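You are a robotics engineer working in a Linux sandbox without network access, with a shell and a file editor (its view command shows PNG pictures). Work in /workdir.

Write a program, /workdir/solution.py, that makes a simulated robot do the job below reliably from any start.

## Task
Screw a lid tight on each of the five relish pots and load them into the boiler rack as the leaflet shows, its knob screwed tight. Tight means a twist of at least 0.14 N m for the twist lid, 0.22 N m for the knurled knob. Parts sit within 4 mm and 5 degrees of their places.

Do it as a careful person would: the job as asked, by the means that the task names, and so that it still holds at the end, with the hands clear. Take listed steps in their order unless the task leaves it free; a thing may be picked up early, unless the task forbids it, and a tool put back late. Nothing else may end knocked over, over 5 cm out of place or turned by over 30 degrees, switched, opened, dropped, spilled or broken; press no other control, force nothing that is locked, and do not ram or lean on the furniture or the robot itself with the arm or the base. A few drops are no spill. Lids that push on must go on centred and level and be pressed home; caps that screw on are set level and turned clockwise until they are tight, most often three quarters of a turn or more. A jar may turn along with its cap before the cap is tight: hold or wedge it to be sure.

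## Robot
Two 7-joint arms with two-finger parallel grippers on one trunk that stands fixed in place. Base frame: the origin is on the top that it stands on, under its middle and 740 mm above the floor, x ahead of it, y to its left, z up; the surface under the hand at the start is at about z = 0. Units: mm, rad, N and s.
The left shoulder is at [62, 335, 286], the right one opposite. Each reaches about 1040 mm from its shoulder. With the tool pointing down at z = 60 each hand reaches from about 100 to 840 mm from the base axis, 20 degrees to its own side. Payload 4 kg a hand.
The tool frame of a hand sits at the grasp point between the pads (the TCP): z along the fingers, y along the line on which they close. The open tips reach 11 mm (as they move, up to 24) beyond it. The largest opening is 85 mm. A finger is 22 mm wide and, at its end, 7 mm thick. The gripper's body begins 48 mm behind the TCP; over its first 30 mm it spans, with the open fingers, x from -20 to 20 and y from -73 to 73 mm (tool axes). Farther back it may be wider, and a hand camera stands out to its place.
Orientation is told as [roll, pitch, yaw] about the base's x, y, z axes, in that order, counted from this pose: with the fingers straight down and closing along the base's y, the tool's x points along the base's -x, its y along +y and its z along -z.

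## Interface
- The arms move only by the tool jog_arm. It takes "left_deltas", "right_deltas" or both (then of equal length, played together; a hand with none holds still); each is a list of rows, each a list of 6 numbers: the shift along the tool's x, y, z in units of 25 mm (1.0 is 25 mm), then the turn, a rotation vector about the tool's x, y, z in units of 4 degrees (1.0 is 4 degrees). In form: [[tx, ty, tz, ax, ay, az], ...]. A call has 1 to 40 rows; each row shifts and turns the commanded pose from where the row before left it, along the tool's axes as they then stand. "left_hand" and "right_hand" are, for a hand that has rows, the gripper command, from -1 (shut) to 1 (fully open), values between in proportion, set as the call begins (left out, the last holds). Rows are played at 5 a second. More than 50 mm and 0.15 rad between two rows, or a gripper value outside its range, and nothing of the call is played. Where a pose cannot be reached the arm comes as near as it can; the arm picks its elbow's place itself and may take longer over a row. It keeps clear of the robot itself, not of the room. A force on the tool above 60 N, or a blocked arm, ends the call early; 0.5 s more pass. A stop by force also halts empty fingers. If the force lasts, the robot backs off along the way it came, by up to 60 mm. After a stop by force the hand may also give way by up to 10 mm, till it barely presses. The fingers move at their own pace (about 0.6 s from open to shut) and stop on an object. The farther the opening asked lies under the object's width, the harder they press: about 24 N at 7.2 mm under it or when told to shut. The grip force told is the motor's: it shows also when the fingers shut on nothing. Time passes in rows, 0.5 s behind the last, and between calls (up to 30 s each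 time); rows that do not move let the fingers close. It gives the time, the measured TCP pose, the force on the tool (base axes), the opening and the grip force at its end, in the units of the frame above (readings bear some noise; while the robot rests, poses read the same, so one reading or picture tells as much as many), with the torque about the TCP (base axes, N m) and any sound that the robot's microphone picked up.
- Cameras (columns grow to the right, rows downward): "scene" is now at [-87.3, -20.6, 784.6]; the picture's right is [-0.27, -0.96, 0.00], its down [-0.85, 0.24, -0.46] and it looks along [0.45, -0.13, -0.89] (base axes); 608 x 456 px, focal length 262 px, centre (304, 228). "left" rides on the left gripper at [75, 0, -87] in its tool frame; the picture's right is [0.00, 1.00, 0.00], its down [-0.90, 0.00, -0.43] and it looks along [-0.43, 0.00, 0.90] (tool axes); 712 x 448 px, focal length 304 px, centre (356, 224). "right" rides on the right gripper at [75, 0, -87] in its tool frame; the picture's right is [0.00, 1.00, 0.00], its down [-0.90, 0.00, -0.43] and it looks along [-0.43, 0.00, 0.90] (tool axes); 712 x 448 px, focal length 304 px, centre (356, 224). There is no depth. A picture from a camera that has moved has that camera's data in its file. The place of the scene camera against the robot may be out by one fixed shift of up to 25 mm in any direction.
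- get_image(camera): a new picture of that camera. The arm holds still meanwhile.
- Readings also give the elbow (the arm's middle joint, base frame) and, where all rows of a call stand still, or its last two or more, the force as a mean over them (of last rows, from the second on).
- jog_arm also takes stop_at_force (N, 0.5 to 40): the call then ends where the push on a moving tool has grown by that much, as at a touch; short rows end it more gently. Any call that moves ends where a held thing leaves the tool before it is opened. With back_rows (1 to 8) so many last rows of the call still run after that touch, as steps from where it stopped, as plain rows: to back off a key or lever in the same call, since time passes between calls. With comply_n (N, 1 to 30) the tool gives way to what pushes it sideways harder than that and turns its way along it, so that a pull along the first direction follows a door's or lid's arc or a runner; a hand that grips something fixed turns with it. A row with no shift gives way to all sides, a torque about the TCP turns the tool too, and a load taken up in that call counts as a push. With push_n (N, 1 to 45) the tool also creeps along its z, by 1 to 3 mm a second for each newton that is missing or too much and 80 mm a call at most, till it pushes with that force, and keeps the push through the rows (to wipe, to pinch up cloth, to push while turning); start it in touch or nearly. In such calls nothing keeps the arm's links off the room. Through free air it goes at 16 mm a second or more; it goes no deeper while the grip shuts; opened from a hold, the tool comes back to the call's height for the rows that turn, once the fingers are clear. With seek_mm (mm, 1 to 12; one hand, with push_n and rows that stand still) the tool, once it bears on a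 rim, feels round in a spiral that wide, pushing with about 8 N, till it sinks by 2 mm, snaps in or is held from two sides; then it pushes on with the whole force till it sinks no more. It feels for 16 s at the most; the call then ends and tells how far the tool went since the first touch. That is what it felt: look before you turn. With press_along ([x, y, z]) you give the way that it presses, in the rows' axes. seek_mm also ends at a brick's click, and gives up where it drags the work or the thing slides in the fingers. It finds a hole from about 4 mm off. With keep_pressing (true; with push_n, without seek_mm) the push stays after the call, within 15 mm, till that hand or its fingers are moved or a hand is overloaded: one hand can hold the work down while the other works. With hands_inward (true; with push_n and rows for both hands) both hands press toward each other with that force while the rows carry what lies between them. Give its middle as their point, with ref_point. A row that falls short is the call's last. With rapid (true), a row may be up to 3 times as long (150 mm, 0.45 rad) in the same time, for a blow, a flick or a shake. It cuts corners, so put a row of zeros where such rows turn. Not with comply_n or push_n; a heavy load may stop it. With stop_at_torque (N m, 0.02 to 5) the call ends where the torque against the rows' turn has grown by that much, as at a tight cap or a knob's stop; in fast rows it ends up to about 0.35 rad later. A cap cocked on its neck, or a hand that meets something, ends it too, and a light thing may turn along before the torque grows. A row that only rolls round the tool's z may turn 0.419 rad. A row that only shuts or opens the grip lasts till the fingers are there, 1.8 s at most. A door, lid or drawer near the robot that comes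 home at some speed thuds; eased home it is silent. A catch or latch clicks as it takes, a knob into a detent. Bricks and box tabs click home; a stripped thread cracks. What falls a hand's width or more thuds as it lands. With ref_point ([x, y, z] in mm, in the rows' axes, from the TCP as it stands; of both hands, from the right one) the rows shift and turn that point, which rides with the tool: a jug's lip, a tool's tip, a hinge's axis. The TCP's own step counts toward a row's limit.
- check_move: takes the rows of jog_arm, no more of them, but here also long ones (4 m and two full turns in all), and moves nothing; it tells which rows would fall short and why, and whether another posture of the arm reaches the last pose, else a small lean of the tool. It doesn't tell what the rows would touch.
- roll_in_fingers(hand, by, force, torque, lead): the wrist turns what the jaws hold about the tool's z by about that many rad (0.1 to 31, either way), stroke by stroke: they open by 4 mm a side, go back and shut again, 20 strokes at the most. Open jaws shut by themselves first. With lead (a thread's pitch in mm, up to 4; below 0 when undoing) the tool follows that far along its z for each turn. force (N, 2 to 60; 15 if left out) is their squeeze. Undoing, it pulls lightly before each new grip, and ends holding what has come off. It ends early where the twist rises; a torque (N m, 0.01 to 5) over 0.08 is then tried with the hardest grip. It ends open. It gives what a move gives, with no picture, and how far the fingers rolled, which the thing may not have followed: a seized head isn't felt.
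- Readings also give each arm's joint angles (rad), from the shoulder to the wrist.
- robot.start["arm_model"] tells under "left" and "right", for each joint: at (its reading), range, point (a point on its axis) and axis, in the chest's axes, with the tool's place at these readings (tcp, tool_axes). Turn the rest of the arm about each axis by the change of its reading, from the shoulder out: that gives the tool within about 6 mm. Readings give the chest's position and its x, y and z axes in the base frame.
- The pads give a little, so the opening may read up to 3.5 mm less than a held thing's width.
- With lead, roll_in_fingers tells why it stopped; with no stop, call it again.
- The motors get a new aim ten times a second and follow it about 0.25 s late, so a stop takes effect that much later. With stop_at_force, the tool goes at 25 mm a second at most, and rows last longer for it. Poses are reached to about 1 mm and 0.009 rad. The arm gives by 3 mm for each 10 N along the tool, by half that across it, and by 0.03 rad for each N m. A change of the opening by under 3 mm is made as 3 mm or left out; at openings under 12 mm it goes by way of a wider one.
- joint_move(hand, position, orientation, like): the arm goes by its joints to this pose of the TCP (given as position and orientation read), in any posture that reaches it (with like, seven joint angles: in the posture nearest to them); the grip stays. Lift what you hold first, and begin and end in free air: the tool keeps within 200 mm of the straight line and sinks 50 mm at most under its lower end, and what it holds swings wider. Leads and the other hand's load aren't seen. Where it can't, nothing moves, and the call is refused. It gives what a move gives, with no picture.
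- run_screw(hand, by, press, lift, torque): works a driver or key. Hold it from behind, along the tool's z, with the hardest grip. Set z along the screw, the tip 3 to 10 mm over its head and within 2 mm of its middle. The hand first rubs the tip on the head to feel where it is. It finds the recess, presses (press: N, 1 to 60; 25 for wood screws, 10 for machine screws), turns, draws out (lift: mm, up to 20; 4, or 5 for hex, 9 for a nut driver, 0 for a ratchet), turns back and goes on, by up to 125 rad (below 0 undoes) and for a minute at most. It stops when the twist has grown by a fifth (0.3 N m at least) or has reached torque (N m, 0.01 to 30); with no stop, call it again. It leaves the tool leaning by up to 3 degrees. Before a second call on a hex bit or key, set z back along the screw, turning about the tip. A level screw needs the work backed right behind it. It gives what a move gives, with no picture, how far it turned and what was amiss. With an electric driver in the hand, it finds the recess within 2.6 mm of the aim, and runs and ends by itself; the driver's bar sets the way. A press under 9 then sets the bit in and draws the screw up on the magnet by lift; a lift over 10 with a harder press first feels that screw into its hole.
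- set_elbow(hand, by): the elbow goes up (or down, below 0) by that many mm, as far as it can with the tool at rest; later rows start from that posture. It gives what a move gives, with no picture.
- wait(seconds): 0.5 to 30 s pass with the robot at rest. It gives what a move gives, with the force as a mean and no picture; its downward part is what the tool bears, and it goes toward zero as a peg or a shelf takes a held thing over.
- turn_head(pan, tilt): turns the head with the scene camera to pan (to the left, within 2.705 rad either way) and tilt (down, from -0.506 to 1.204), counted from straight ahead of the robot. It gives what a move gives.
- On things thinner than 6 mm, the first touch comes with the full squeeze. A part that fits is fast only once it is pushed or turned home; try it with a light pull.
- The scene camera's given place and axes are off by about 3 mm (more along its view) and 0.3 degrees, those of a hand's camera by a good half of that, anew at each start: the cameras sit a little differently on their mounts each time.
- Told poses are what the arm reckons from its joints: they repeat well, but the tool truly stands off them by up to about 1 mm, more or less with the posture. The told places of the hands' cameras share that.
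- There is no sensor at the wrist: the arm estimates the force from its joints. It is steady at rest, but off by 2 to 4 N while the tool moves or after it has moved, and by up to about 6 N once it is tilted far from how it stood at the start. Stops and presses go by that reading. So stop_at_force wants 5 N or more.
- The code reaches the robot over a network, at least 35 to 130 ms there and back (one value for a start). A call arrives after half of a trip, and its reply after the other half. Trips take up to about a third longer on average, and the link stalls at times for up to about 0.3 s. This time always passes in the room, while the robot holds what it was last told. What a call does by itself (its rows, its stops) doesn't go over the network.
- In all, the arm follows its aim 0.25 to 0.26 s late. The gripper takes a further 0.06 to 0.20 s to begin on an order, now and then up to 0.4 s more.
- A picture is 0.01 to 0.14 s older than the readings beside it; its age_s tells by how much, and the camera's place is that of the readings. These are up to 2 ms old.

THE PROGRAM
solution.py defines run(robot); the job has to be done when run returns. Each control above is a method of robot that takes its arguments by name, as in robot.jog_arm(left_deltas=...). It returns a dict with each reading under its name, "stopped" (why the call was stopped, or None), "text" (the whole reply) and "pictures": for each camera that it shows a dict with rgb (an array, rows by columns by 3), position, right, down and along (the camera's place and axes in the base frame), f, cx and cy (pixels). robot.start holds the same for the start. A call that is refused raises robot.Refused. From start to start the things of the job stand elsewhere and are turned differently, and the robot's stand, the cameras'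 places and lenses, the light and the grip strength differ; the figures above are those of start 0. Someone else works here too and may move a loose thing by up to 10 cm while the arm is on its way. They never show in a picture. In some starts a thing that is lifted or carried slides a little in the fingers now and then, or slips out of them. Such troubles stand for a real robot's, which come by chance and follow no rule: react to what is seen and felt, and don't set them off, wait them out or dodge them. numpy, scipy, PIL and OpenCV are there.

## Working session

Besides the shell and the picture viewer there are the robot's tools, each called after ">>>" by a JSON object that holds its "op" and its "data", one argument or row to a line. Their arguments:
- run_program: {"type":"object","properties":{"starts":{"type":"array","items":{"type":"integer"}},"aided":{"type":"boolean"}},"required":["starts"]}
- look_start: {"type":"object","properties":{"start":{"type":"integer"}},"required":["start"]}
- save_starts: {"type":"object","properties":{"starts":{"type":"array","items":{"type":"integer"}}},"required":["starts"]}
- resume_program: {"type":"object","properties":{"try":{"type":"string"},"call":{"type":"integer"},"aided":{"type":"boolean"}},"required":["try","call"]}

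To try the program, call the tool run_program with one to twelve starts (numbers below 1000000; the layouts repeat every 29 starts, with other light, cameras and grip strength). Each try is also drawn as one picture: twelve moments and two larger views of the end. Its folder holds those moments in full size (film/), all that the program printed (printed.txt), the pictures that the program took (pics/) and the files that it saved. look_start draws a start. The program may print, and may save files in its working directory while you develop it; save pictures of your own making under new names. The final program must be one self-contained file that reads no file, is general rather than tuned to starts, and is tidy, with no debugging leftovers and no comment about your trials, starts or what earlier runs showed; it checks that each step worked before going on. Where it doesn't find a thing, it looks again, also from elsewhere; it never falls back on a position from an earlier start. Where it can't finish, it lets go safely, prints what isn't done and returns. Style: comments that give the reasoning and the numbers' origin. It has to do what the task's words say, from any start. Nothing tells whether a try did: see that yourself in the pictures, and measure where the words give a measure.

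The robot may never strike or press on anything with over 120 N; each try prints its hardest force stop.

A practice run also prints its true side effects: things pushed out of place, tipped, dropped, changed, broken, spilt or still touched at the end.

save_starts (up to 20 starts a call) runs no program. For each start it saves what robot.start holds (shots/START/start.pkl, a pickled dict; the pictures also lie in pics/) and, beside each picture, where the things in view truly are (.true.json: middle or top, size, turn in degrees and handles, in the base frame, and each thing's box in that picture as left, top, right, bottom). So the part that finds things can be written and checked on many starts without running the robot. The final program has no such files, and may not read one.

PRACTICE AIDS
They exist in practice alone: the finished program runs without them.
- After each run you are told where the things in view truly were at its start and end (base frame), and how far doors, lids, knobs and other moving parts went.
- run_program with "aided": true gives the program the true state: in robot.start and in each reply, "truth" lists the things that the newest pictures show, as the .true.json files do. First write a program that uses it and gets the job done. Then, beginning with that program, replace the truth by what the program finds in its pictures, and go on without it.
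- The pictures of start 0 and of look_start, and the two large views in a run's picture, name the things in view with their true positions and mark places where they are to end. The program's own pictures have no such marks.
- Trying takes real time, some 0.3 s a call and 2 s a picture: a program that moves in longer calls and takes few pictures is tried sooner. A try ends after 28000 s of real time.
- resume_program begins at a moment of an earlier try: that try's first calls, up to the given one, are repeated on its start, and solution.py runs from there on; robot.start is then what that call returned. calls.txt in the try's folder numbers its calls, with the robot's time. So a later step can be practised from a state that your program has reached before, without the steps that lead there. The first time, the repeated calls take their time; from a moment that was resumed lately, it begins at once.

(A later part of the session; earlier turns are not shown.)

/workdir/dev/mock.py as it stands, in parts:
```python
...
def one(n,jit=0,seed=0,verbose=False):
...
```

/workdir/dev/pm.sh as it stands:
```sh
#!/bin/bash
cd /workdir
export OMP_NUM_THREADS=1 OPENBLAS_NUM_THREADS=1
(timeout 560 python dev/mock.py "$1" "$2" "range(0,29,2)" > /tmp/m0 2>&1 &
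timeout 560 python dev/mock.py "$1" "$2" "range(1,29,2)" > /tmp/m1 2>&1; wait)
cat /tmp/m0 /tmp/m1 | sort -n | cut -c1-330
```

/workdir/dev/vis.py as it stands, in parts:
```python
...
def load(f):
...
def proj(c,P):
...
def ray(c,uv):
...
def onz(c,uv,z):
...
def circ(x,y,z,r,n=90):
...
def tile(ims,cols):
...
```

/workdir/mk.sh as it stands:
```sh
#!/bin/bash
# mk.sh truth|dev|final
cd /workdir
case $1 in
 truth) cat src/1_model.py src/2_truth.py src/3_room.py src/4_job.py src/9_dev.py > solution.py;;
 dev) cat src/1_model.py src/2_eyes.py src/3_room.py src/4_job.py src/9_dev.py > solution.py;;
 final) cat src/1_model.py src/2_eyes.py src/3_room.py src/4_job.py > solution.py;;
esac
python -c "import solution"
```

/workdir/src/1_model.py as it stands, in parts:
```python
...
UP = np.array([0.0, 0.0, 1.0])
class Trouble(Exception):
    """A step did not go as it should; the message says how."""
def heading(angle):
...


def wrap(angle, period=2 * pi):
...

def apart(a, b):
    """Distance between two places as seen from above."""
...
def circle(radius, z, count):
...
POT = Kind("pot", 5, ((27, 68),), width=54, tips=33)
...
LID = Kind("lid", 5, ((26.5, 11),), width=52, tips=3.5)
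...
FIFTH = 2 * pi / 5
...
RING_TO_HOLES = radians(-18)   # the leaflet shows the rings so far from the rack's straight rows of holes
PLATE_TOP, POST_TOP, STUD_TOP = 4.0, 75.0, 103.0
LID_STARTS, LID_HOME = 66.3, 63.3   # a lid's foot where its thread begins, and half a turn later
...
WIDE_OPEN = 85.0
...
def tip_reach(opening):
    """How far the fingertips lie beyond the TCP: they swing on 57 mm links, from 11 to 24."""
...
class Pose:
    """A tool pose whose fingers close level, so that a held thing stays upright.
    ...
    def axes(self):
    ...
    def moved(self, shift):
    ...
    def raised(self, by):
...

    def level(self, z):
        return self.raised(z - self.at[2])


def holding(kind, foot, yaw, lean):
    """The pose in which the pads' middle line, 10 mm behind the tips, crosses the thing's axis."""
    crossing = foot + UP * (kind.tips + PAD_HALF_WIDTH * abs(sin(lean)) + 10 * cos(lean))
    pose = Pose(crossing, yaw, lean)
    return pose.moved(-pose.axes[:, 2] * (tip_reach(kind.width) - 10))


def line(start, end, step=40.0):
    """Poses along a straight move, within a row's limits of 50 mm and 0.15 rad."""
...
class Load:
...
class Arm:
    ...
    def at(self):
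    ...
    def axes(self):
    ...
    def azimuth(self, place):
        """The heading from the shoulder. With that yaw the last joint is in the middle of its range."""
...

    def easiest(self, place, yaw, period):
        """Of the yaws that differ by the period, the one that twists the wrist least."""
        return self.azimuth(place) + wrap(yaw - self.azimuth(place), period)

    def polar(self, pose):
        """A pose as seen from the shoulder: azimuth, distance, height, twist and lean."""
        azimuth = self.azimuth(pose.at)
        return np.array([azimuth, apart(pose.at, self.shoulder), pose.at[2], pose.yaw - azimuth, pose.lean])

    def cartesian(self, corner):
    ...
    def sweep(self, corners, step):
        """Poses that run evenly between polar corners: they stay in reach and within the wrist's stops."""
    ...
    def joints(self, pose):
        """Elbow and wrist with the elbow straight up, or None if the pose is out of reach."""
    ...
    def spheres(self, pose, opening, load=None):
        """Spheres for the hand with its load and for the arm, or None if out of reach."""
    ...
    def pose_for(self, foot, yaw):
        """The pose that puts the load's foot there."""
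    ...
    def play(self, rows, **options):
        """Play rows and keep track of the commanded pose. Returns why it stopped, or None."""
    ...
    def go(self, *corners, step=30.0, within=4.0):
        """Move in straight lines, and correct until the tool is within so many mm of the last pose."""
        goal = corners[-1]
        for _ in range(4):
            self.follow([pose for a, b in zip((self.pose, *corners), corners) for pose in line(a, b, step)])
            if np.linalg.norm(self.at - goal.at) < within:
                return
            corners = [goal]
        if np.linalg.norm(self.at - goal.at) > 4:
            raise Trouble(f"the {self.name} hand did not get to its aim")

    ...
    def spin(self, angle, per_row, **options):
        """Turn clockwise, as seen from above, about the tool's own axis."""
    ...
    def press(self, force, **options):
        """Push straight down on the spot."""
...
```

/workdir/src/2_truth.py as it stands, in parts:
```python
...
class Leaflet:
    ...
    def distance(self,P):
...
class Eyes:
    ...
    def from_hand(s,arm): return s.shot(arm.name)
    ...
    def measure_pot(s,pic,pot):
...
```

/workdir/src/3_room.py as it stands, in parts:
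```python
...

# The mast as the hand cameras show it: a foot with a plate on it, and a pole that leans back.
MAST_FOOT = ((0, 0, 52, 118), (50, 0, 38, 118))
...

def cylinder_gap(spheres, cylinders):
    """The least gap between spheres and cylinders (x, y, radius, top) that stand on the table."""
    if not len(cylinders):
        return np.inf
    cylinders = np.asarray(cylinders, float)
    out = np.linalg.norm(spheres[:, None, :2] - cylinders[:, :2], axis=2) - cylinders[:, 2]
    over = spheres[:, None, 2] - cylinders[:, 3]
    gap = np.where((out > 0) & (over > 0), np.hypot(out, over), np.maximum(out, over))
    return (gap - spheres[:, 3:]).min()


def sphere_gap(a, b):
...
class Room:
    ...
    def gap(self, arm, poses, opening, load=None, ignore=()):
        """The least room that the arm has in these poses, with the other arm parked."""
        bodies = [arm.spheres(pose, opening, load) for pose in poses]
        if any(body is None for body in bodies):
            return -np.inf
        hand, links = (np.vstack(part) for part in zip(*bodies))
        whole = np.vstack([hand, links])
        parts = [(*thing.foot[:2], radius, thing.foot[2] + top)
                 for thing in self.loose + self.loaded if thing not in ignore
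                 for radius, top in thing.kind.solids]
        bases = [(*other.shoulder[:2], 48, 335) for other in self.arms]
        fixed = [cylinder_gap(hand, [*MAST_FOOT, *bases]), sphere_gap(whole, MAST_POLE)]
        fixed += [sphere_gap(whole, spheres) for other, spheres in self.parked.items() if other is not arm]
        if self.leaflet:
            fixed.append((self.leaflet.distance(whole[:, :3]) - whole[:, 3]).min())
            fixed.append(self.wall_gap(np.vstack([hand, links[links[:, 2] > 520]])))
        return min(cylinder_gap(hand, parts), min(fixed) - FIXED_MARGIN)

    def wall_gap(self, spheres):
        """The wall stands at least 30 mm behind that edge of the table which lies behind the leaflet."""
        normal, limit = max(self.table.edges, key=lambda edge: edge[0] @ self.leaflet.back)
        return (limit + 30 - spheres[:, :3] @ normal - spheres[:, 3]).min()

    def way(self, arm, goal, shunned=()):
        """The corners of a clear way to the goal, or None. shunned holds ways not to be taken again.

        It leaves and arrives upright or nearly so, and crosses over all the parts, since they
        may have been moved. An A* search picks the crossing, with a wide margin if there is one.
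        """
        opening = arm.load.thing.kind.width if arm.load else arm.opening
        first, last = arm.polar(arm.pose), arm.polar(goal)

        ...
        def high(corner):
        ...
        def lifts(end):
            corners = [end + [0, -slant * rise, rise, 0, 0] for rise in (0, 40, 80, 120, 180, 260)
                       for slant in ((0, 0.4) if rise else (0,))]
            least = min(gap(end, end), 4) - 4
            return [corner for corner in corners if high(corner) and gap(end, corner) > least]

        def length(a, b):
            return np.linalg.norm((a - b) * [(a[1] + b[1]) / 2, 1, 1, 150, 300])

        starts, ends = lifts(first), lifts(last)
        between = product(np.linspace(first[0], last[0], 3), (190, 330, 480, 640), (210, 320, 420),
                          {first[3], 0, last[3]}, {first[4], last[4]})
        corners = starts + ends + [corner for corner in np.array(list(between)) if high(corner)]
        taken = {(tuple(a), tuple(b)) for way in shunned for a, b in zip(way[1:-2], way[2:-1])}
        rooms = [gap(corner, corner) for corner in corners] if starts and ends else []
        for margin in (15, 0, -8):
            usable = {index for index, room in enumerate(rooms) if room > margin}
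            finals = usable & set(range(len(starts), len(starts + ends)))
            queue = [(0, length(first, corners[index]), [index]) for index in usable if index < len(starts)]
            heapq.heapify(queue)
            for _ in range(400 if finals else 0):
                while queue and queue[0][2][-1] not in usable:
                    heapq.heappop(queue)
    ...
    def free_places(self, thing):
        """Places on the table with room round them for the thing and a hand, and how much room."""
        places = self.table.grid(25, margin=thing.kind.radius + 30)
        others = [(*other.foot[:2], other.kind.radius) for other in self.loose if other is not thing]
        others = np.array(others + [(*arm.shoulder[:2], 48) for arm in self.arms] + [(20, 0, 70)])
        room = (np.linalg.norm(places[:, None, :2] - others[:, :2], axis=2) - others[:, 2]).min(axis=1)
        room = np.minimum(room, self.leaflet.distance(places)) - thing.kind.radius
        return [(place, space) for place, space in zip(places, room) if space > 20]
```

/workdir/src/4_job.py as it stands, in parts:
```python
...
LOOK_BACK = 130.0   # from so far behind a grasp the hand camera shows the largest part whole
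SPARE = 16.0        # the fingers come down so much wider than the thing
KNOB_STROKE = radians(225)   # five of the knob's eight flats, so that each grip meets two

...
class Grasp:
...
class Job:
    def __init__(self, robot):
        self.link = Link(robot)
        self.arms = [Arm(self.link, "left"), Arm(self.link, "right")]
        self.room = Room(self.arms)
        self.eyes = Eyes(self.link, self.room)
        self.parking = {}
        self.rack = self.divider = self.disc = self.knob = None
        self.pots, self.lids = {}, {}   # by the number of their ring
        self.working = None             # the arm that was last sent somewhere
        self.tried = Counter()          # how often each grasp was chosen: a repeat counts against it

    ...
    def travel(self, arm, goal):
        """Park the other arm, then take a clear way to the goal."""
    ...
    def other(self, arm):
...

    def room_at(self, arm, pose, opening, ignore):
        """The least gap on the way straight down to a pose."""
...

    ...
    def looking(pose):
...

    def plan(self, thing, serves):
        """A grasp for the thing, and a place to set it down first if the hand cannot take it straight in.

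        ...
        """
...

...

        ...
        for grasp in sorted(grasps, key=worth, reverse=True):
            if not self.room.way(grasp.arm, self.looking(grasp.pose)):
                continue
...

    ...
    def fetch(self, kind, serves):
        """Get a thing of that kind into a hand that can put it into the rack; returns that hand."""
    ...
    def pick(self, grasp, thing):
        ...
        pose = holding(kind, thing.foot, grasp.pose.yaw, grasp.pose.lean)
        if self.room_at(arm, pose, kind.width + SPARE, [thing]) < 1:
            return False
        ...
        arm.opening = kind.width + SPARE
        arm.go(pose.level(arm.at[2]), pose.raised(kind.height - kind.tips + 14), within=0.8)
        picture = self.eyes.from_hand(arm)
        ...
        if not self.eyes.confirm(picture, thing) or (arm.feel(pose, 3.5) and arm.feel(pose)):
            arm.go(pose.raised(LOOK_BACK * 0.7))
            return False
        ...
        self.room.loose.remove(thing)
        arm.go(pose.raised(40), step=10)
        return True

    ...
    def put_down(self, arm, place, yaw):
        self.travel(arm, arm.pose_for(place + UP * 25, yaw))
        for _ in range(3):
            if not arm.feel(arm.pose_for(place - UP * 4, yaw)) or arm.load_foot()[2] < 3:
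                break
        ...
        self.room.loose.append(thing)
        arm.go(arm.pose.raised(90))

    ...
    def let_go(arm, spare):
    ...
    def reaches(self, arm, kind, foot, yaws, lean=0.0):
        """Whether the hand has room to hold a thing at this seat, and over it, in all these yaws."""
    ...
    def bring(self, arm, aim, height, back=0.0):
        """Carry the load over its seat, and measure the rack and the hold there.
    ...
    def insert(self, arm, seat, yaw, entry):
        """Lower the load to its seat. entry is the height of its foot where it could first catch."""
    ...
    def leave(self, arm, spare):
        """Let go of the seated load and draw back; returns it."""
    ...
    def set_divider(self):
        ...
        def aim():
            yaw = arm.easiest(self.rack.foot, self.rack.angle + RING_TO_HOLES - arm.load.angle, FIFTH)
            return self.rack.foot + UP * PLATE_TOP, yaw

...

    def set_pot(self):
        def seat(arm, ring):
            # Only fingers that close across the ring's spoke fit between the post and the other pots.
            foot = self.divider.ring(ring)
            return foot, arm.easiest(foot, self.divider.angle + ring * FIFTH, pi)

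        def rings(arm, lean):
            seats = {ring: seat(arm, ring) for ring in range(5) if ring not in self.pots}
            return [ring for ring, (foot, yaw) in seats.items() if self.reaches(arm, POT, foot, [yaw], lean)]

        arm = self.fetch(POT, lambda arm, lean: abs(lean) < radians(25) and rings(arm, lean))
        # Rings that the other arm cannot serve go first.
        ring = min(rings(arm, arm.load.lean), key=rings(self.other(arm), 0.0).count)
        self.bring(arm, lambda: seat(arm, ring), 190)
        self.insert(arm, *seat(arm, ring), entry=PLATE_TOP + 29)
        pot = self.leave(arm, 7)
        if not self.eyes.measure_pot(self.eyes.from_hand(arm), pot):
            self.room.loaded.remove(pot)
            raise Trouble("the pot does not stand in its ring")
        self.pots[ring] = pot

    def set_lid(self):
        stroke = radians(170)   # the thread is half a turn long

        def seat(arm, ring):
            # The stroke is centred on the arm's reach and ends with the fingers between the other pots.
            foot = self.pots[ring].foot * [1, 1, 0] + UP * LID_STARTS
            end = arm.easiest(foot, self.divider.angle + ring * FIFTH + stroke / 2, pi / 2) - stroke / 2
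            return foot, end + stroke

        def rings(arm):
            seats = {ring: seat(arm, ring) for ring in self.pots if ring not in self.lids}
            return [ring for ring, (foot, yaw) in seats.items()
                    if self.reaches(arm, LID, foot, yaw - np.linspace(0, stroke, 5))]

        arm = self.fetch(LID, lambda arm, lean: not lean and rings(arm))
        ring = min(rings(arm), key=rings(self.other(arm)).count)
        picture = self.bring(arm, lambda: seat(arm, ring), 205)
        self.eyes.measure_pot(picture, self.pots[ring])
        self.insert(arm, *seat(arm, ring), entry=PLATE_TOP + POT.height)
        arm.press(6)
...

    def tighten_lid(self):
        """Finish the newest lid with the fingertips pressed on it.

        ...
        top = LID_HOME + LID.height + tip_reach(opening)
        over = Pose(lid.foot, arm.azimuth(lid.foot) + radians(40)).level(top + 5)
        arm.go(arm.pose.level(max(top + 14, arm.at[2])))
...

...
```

View /workdir/v/a.png

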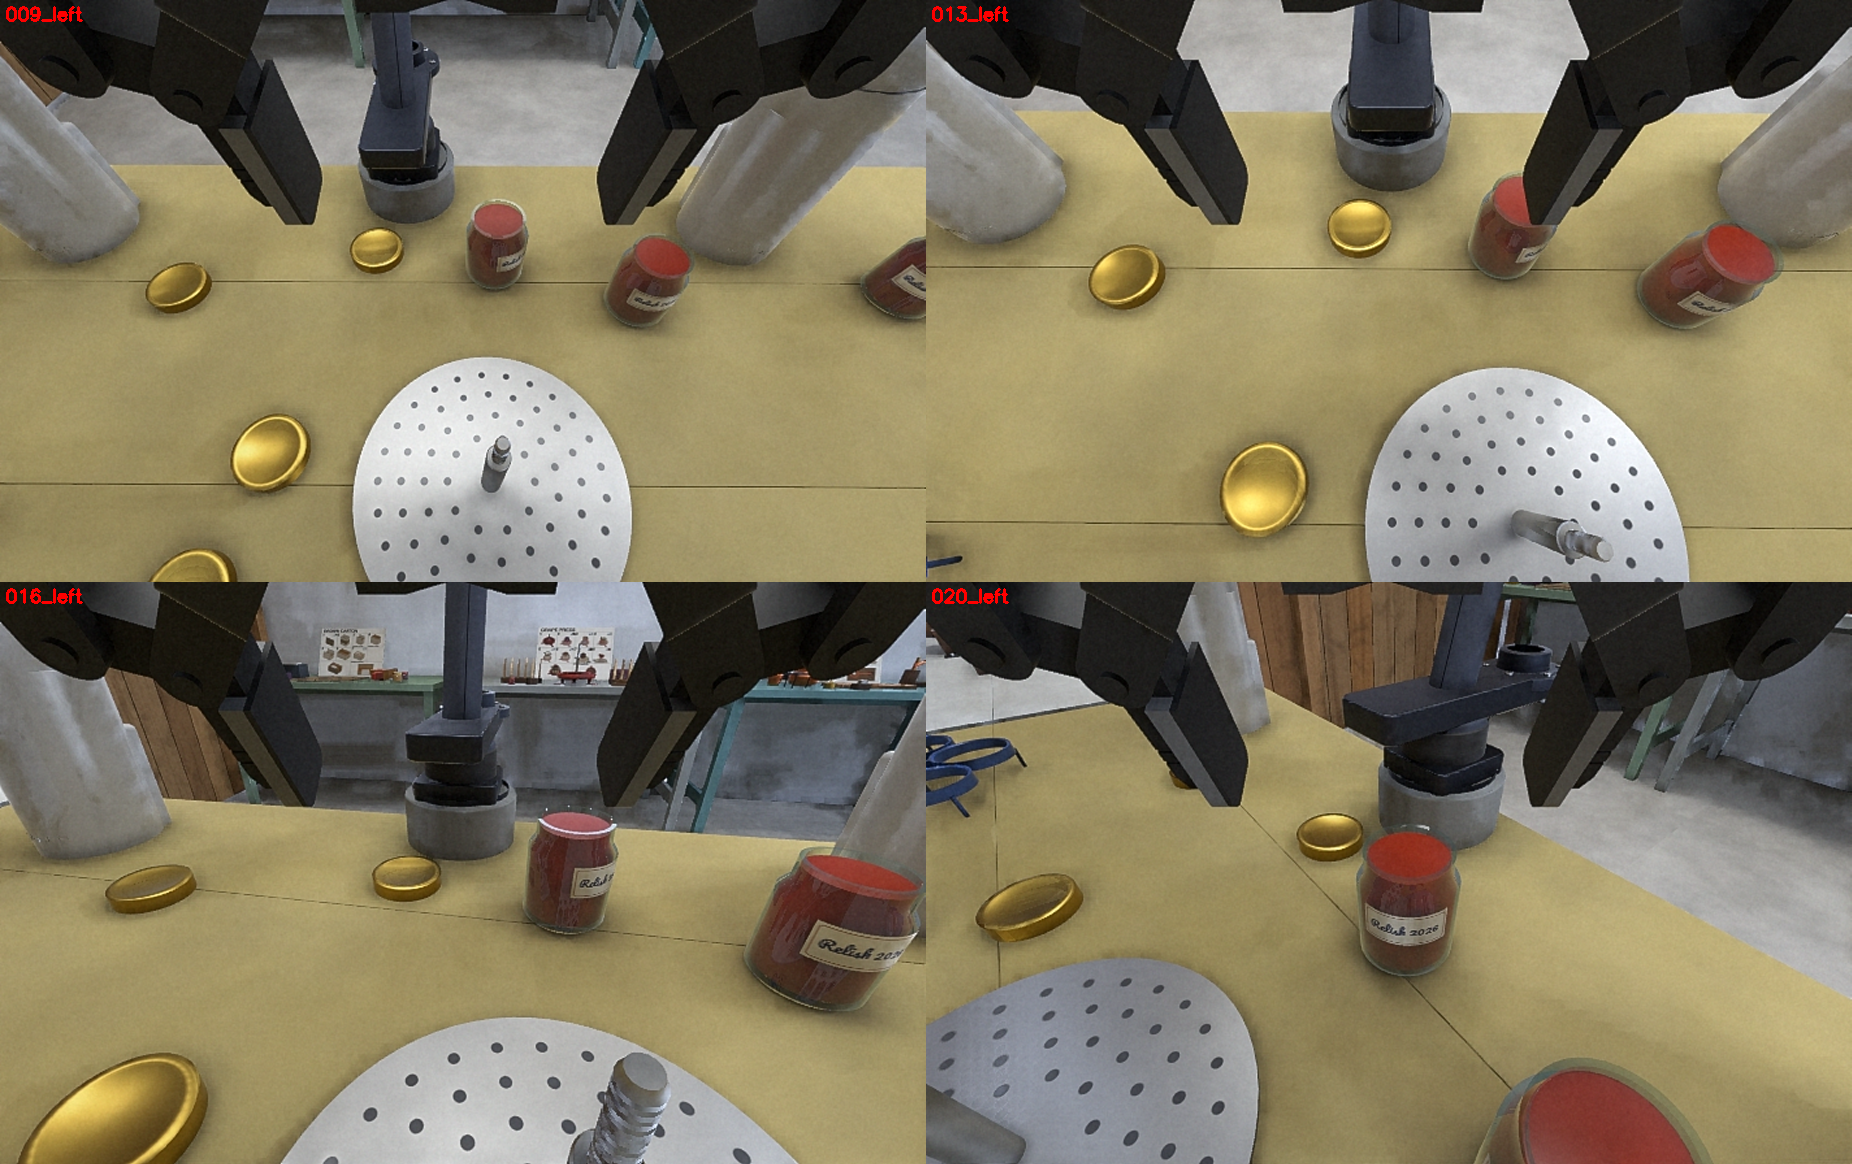

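```bash
cd /workdir && python - <<'E'
import sys; sys.path.insert(0,'dev')
from vis import *
C=[load(f'runs/017_start15/pics/{n}_left.png') for n in('009','013','016','020')]
off=[(0,0),(926,0),(0,582),(926,582)]
def uv(i,p): return np.array([712-(p[0]-off[i][0])/1.3,448-(p[1]-off[i][1])/1.3])
def tri(d):
    A=np.zeros((3,3));b=np.zeros(3)
    for i,p in d.items():
        r=ray(C[i],uv(i,p)); r/=np.linalg.norm(r); M=np.eye(3)-np.outer(r,r); A+=M; b+=M@C[i]['position']
    P=np.linalg.solve(A,b); return P.round(1),[np.round(np.linalg.norm(proj(C[i],P)-uv(i,p)),1) for i,p in d.items()]
print('top -y',tri({0:(359,150),1:(1349,107),2:(406,734),3:(1344,696)}))
print('top +y',tri({0:(418,150),1:(1433,107),2:(481,737),3:(1385,716)}))
print('bot +y',tri({0:(418,167),2:(480,761),3:(1386,741)}))
print('pole front +y',tri({0:(404,108),2:(470,719),3:(1447,690)}))
for p in[(407,850),(514,848),(460,860)]: print(onz(C[2],uv(2,p),0).round())
for p in[(35,840),(100,857),(168,830)]: print('base',onz(C[2],uv(2,p),0).round())
for p in[(20,238),(70,264),(140,215),(680,225),(730,265)]: print('base',onz(C[0],uv(0,p),0).round())
im=[]
for c in C:
    I=c['rgb'][...,::-1].copy()
    for P in np.linspace((0,0,110),(-130,0,760),24): 
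        if (P-c['position'])@c['along']>10: cv2.circle(I,tuple(int(x) for x in proj(c,P)),2,(0,0,255),-1)
    for cc in[(0,0,0,50),(0,0,45,50),(60,330,0,48),(60,-330,0,48)]:
        for q in proj(c,circ(*cc,n=40)): cv2.circle(I,(int(q[0]),int(q[1])),1,(0,255,0),-1)
    im.append(I[::-1,::-1])
cv2.imwrite('v/a.png',tile(im,2))
E
python - <<'E'
import pickle
d=pickle.load(open('/workdir/shots/15/start.pkl','rb'))
for j in d['arm_model']['left']['joints'] if 'joints' in d['arm_model']['left'] else d['arm_model']['left'].items(): print(j)
E
```

```text
top -y (array([ 70.4, -25.9, 107.5]), [np.float64(0.2), np.float64(0.3), np.float64(0.1), np.float64(0.1)])
top +y (array([ 73.8,  24.4, 109. ]), [np.float64(1.7), np.float64(1.8), np.float64(2.4), np.float64(1.6)])
bot +y (array([73.6, 23.3, 93.1]), [np.float64(1.9), np.float64(2.9), np.float64(0.9)])
pole front +y (array([ 10. ,   7.2, 108.8]), [np.float64(1.4), np.float64(1.6), np.float64(0.8)])
[ 33. -44.   0.]
[12. 51.  0.]
[44.  6.  0.]
base [  73. -398.    0.]
base [  92. -304.    0.]
base [  30. -293.    0.]
base [  69. -403.    0.]
base [ 104. -331.    0.]
base [  34. -294.    0.]
base [ 47. 290.   0.]
base [102. 322.   0.]
('at', [1.98898, -0.61366, 1.11788, 1.77081, 0.54559, 1.6537, 2.23734])
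('range', [[-3.05433, 3.05433], [-2.19911, 2.19911], [-3.05433, 3.05433], [0.03491, 2.53073], [-3.05433, 3.05433], [-2.04204, 2.04204], [-3.05433, 3.05433]])
('point', [[60.0, 330.0, -128.3], [64.9, 327.8, 0.0], [119.9, 435.9, 172.0], [164.7, 543.5, 347.3], [288.7, 377.2, 368.3], [353.9, 294.1, 377.2], [353.8, 293.7, 209.8]])
('axis', [[0.0, 0.0, -1.0], [0.9138, -0.4061, 0.0], [0.2338, 0.5262, 0.8176], [0.6984, 0.4941, -0.5178], [0.6165, -0.7828, 0.0845], [0.7857, 0.6186, -0.0008], [0.0005, -0.0018, -1.0]])
('slides', [False, False, False, False, False, False, False])
('tcp', [353.9, 293.5, 67.7])
('tool_axes', [[-1.0, -0.0005, -0.0005], [-0.0005, 1.0, -0.0018], [0.0005, -0.0018, -1.0]])
```

View /workdir/v/a.png

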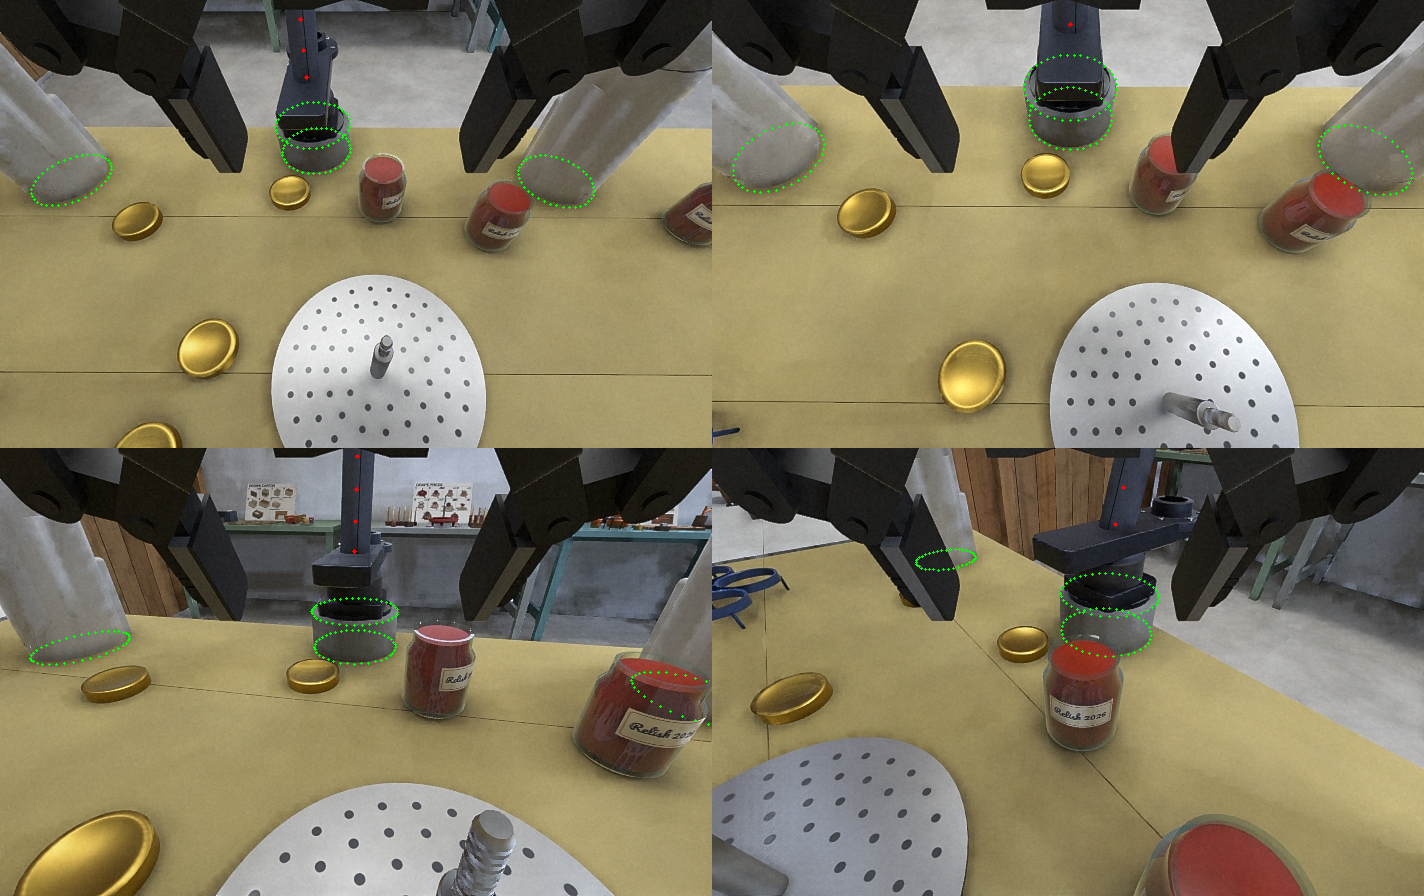

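```bash
cd /workdir && python - <<'E'
p='src/3_room.py'; s=open(p).read()
a=s.index('# The mast as'); b=s.index('def cylinder_gap')
s=s[:a]+'''# The head's mast as the hand cameras show it: a round foot, a plate over it and a pole that leans back.
MAST_FOOT = ((0, 0, 50, 42), (0, 0, 40, 92))
MAST = np.array([(x, y, 100, 15) for x in range(-96, 61, 12) for y in (-14, 14)]
                + [(*point, 24) for point in np.linspace((0, 0, 120), (-130, 0, 760), 30)])


'''+s[b:]
a=s.index('        bases = [(*other'); b=s.index('    def wall_gap')
s=s[:a]+'''        bases = [(*other.shoulder[:2], 48, 335) for other in self.arms]
        mast = min(cylinder_gap(hand, MAST_FOOT), sphere_gap(whole, MAST))
        rough = [cylinder_gap(hand, bases)]
        rough += [sphere_gap(whole, spheres) for other, spheres in self.parked.items() if other is not arm]
        if self.leaflet:
            rough.append((self.leaflet.distance(whole[:, :3]) - whole[:, 3]).min())
            rough.append(self.wall_gap(np.vstack([hand, links[links[:, 2] > 520]])))
        # The less well a thing's shape and place are known, the more is kept away from it.
        return min(cylinder_gap(hand, parts), mast - 5, min(rough) - 12)

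'''+s[b:]
a=s.index('    def way(self'); b=s.index('        def length(a, b)')
s=s[:a]+'''    def exits(self, arm, pose, opening, load):
        """Polar corners over all the parts that the hand gets to from this pose in a straight line.

        It goes straight up, up and towards the shoulder, or up and back along the fingers.
        """
        least = min(self.gap(arm, [pose], opening, load), 4) - 4
        slants = [UP, UP - 0.4 * heading(arm.azimuth(pose.at))]
        slants += [UP - 0.6 * np.sign(pose.lean) * heading(pose.yaw)] if abs(pose.lean) > 0.1 else []
        for shift in [0 * UP] + [rise * slant for rise in (40, 80, 120, 180, 260) for slant in slants]:
            if (self.overhead(arm, pose.moved(shift), opening, load)
                    and self.gap(arm, line(pose, pose.moved(shift), 15.0), opening, load) > least):
                yield arm.polar(pose.moved(shift))

    @staticmethod
    def overhead(arm, pose, opening, load):
        body = arm.spheres(pose, opening, load)
        return body is not None and (body[0][:, 2] - body[0][:, 3]).min() > STUD_TOP + 10

    def way(self, arm, goal, shunned=()):
        """The polar corners of a clear way to the goal, or None. shunned are ways not to take again.

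        It crosses over all the parts, since they may have been moved. An A* search picks the
        crossing, with a wide margin if there is one.
        """
        opening = arm.load.thing.kind.width if arm.load else arm.opening
        first, last = arm.polar(arm.pose), arm.polar(goal)

        def gap(a, b):
            return self.gap(arm, arm.sweep([a, b], 25.0), opening, arm.load)

'''+s[b:]
s=s.replace("starts, ends = lifts(first), lifts(last)","starts, ends = (list(self.exits(arm, pose, opening, arm.load)) for pose in (arm.pose, goal))")
s=s.replace("corners = starts + ends + [corner for corner in np.array(list(between)) if high(corner)]",
"""corners = starts + ends + [corner for corner in np.array(list(between))
                                   if self.overhead(arm, arm.cartesian(corner), opening, arm.load)]""")
s=s.replace("rooms = [gap(corner, corner) for corner in corners] if starts and ends else []","rooms = [self.gap(arm, [arm.cartesian(corner)], opening, arm.load) for corner in corners]")
s=s.replace("[(20, 0, 70)]","[(10, 0, 65)]")
# the held or wanted thing is never its own obstacle
s=s.replace("for thing in self.loose + self.loaded if thing not in ignore\n","for thing in self.loose + self.loaded\n                 if thing not in ignore and not (load and thing is load.thing)\n")
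open(p,'w').write(s)

p='src/1_model.py'; s=open(p).read()
s=s.replace('''    def level(self, z):
        return self.raised(z - self.at[2])
''','''    def level(self, z):
        return self.raised(z - self.at[2])

    def back(self, by):
        return self.moved(-by * self.axes[:, 2])
''')
s=s.replace('''    pose = Pose(crossing, yaw, lean)
    return pose.moved(-pose.axes[:, 2] * (tip_reach(kind.width) - 10))''','''    return Pose(crossing, yaw, lean).back(tip_reach(kind.width) - 10)''')
a=s.index('    def easiest'); b=s.index('    def polar')
s=s[:a]+'''    def yaws(self, place, yaw, period, limit=radians(130)):
        """The yaws that differ from this by whole periods and twist the wrist within a limit, least first."""
        least = wrap(yaw - self.azimuth(place), period)
        twists = sorted(least + period * np.arange(-2, 3), key=abs)
        return [self.azimuth(place) + twist for twist in twists if abs(twist) <= limit]

'''+s[b:]
open(p,'w').write(s)

p='src/4_job.py'; s=open(p).read()
a=s.index('    def room_at'); b=s.index('    def plan(self')
s=s[:a]+'''    def room_at(self, arm, thing, pose):
        """The least gap as the open fingers come up to the thing along their own line."""
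        poses = [pose.back(by) for by in (0, 15, 30, 55, 90)]
        return self.room.gap(arm, poses, thing.kind.width + SPARE, ignore=[thing])

    def grasp(self, arm, thing, foot, lean):
        """The best grasp with this lean on the thing at that place, or None."""
        grasps = []
        for twist in range(-105, 106, 15):
            pose = holding(thing.kind, foot, arm.azimuth(foot) + radians(twist), lean)
            if arm.joints(pose):
                gap = min(self.room_at(arm, thing, pose),
                          self.room.gap(arm, [pose.back(LOOK_BACK)], WIDE_OPEN, ignore=[thing]) - 4)
                # Room beyond 14 mm is no gain; twist, lean and a long reach all cost accuracy.
                cost = abs(twist) * (0.04 + 0.1 * abs(lean)) + 15 * abs(lean) + 0.01 * apart(foot, arm.shoulder)
                if gap > 2:
                    grasps.append(Grasp(arm, pose, min(gap, 14) - cost))
        for grasp in sorted(grasps, key=lambda grasp: -grasp.merit):
            load = Load(thing, grasp.pose.axes.T @ (foot - grasp.pose.at), lean, 0.0)
            if any(True for _ in self.room.exits(arm, grasp.pose.raised(LIFT), thing.kind.width, load)):
                return grasp
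        return None

'''+s[b:]
s=s.replace("self.looking(grasp.pose)","grasp.pose.back(LOOK_BACK)")
s=s.replace("if self.room_at(arm, pose, kind.width + SPARE, [thing]) < 1:","if self.room_at(arm, thing, pose) < 1:")
s=s.replace('''        arm.go(pose.level(arm.at[2]), pose.raised(kind.height - kind.tips + 14), within=0.8)''','''        short = min((kind.height - kind.tips + 14) / cos(pose.lean), 60)
        arm.go(pose.back(LOOK_BACK - 30), pose.back(short), within=0.8)''')
s=s.replace("arm.go(pose.raised(LOOK_BACK * 0.7))","arm.go(pose.back(90))")
s=s.replace("arm.go(pose.raised(40), step=10)","arm.go(pose.raised(LIFT), step=6)")
s=s.replace('''KNOB_STROKE =''','''LIFT = 15.0         # a thing leaves and nears the table straight up and down for so far
KNOB_STROKE =''',1)
s=s.replace("self.travel(arm, arm.pose_for(place + UP * 25, yaw))","self.travel(arm, arm.pose_for(place + UP * LIFT, yaw))")
s=s.replace("arm.go(arm.pose.raised(90))","arm.go(arm.pose.back(90))")
s=s.replace("yaw = arm.easiest(self.rack.foot, self.rack.angle + RING_TO_HOLES - arm.load.angle, FIFTH)","yaw = arm.yaws(self.rack.foot, self.rack.angle + RING_TO_HOLES - arm.load.angle, FIFTH)[0]")
a=s.index('    def set_pot'); b=s.index('    def tighten_lid')
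s=s[:a]+'''    def set_pot(self):
        def rings(arm, lean):
            """The empty rings that the hand can serve, each with a yaw.

            Only fingers that close across the ring's spoke fit between the post and the other pots.
            """
            found = {}
            for ring in set(range(POT.count)) - set(self.pots):
                foot = self.divider.ring(ring)
                for yaw in arm.yaws(foot, self.divider.angle + ring * FIFTH, pi):
                    if ring not in found and self.reaches(arm, POT, foot, [yaw], lean):
                        found[ring] = yaw
            return found

        def aim():
            return self.divider.ring(ring), yaw + wrap(self.divider.angle + ring * FIFTH - yaw, pi)

        arm = self.fetch(POT, lambda arm, lean: abs(lean) < radians(25) and rings(arm, lean))
        ring, yaw = self.rarest(rings(arm, arm.load.lean), rings(self.other(arm), 0.0))
        self.bring(arm, aim, 190)
        self.insert(arm, *aim(), entry=PLATE_TOP + 29)
        pot = self.leave(arm, 7)
        if not self.eyes.measure_pot(self.eyes.from_hand(arm), pot):
            self.room.loaded.remove(pot)
            raise Trouble("the pot does not stand in its ring")
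        self.pots[ring] = pot

    @staticmethod
    def rarest(mine, others):
        """Of the rings that this arm can serve, those that the other one cannot go first."""
        if not mine:
            raise Trouble("no ring is in reach")
        return min(mine.items(), key=lambda item: item[0] in others)

    def set_lid(self):
        def rings(arm):
            """The open pots that the hand can serve, each with the first and last yaw of a stroke.

            The thread is half a turn long: the stroke takes nearly all of that if there is room.
            It ends with the fingers along or across the spoke, where they can open between the lids.
            """
            found = {}
            for ring, stroke in product(set(self.pots) - set(self.lids), np.radians([170, 125, 80])):
                foot, spoke = self.pots[ring].foot + UP * (LID_HOME - PLATE_TOP), self.divider.angle + ring * FIFTH
                for middle in arm.yaws(foot, spoke + stroke / 2, pi / 2, radians(135) - stroke / 2):
                    yaws = np.linspace(middle + stroke / 2, middle - stroke / 2, 8)
                    if ring not in found and self.reaches(arm, LID, foot, yaws):
                        found[ring] = yaws[0], yaws[-1]
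            return found

        def aim():
            return self.pots[ring].foot * [1, 1, 0] + UP * LID_STARTS, first

        arm = self.fetch(LID, lambda arm, lean: not lean and rings(arm))
        ring, (first, last) = self.rarest(rings(arm), rings(self.other(arm)))
        picture = self.bring(arm, aim, 205)
        self.eyes.measure_pot(picture, self.pots[ring])
        self.insert(arm, *aim(), entry=PLATE_TOP + POT.height)
        arm.press(6)
        arm.spin(first - last, radians(8), push_n=6)
        arm.play([[0, 0, -0.07, 0, 0, 0]])
        self.lids[ring] = self.let_go(arm, 7)
        self.room.loaded.append(self.lids[ring])
        self.lid_yaw = (first + last) / 2

'''+s[b:]
s=s.replace("Pose(lid.foot, arm.azimuth(lid.foot) + radians(40)).level(top + 5)","Pose(lid.foot, self.lid_yaw + radians(40)).level(top + 5)")
s=s.replace('''        for _ in range(3):
            arm.go(over.raised(9)''','''        for _ in range(4):
            arm.go(over.raised(9)''')
s=s.replace('''        self.working = None ''','''        self.lid_yaw = 0.0              # the middle of the newest lid's stroke, where the hand has room
        self.working = None ''')
open(p,'w').write(s)
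E
time dev/pm.sh 0 [0]
```

```text
0 0 OK t770 c397 p63 cpu21 divR potR potR potR potL potR lidL lidR lidR-20* lidL lidR-30* lidL lidR-30* lidL disL-20 knoR []
1 0 OK t652 c342 p57 cpu16 divR potL potL potL-20 potL potL lidL lidL lidL lidL lidL disL knoR []
2 0 OK t678 c359 p59 cpu20 divR potL potL12 potR12 potL12 potL42* potL lidL lidL lidL lidL lidL disR50 knoR []
3 0 OK t672 c366 p61 cpu20 divR24 potR potR potR potR potR-20 lidR lidR lidR lidR12* lidR lidL12* lidL disL-10 knoL []
4 0 OK t673 c357 p59 cpu19 divR34 potR potR potR potR potL lidR lidR lidR12* lidR lidR lidR disR knoL []
5 0 OK t716 c367 p59 cpu20 divR-10 potL potL potR potR potR lidL lidR lidL-10* lidL lidR lidL disL knoR []
6 0 OK t641 c343 p57 cpu17 divL-20 potL potL potL potL12 potL42* potL lidL lidL lidL lidL lidL disL42 knoL []
7 0 OK t732 c380 p61 cpu21 divR potR potR potL potL-10 potR-20 lidR lidL lidL lidR-30* lidL lidR-10* lidR disL knoR []
8 0 OK t727 c374 p61 cpu19 divR potL-20 potL potL potL potL-10 lidL lidL lidR lidR-30* lidL lidR-10* lidL disL knoL []
9 0 OK t662 c344 p57 cpu19 divL-10 potL potL potL potL potL lidL lidR lidR lidR lidL disL24 knoL []
10 0 OK t704 c381 p63 cpu20 divL65 potL potL potL potL24 potR lidR lidR lidR lidR12* lidR lidR12* lidR disR knoR12* knoR []
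11 0 OK t678 c350 p57 cpu17 divR-10 potR potR potR potL potR-10 lidR lidL lidL lidR lidR disL knoR []
12 0 OK t673 c346 p57 cpu17 divR potR potR potL potL-20 potL lidL lidL lidL lidR lidR disL knoR []
13 0 OK t691 c354 p57 cpu19 divR-10 potL potL-10 potL-10 potR24 potL-20 lidR lidR lidR lidL lidR disL knoR []
14 0 OK t650 c342 p57 cpu18 divR potR potL potL potL12 potL12 lidL lidL lidL lidL lidR disR34 knoR []
14 14
15 0 OK t671 c357 p59 cpu20 divR potR potR potL potR potL lidL lidL lidL lidL-20* lidL lidL disL knoL []
15 15
16 0 OK t721 c387 p63 cpu22 divR34 potR potR potR potR-20 potL lidL lidL12* lidR lidL lidR lidR24* lidR disR knoL34* knoL []
17 0 OK t659 c344 p57 cpu19 divR potL potL-10 potL potL potL-10 lidL lidL lidL lidL lidR disL knoL []
18 0 OK t705 c365 p59 cpu18 divR potR potR potR potL potL-10 lidR lidL lidL lidR lidL disL knoR-30* knoL []
19 0 OK t692 c359 p59 cpu17 divR potR potR potL potL-10 potL-20 lidL lidL lidR lidR lidR-30* lidL disL-20 knoR []
20 0 OK t664 c347 p57 cpu19 divR potR potL potL12 potL potR12 lidR lidR lidL lidL lidL disR58 knoR []
21 0 OK t700 c372 p61 cpu19 divR34 potR potR potR potL potL-10 lidR lidR lidR lidR12* lidR lidL24* lidR disR knoR []
22 0 OK t672 c348 p57 cpu16 divR potL potL potR-10 potL potL lidR lidR lidR lidR lidR disL knoL []
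23 0 OK t676 c357 p59 cpu18 divR potR potL potL12 potL potL34* potL lidL lidL lidL lidL lidL disR34 knoL []
24 0 OK t665 c355 p59 cpu18 divR34 potR potR potR potL potL lidL lidL lidR lidR lidR12* lidR disR knoR []
25 0 OK t684 c361 p59 cpu18 divR42 potR potR potR-10 potR potL lidL lidR lidR lidL lidR disL-20 knoL12* knoL []
26 0 OK t706 c365 p59 cpu19 divR potL potL-10 potR-10 potL potR-30* potL lidR lidR lidR lidR lidR disL knoL []
27 0 OK t700 c361 p59 cpu18 divR potL potL potL-10 potL potR-10 lidR lidL lidR lidR-30* lidL lidL disL knoL []
28 0 OK t668 c355 p59 cpu17 divR34 potR potR potR potR-10 potR lidR lidR lidR lidL12* lidR lidR disR-20 knoR []
real	4m48.306s
user	9m11.878s
sys	0m0.765s
```

```bash
cd /workdir && ./mk.sh truth
```

```text
(no output)
```

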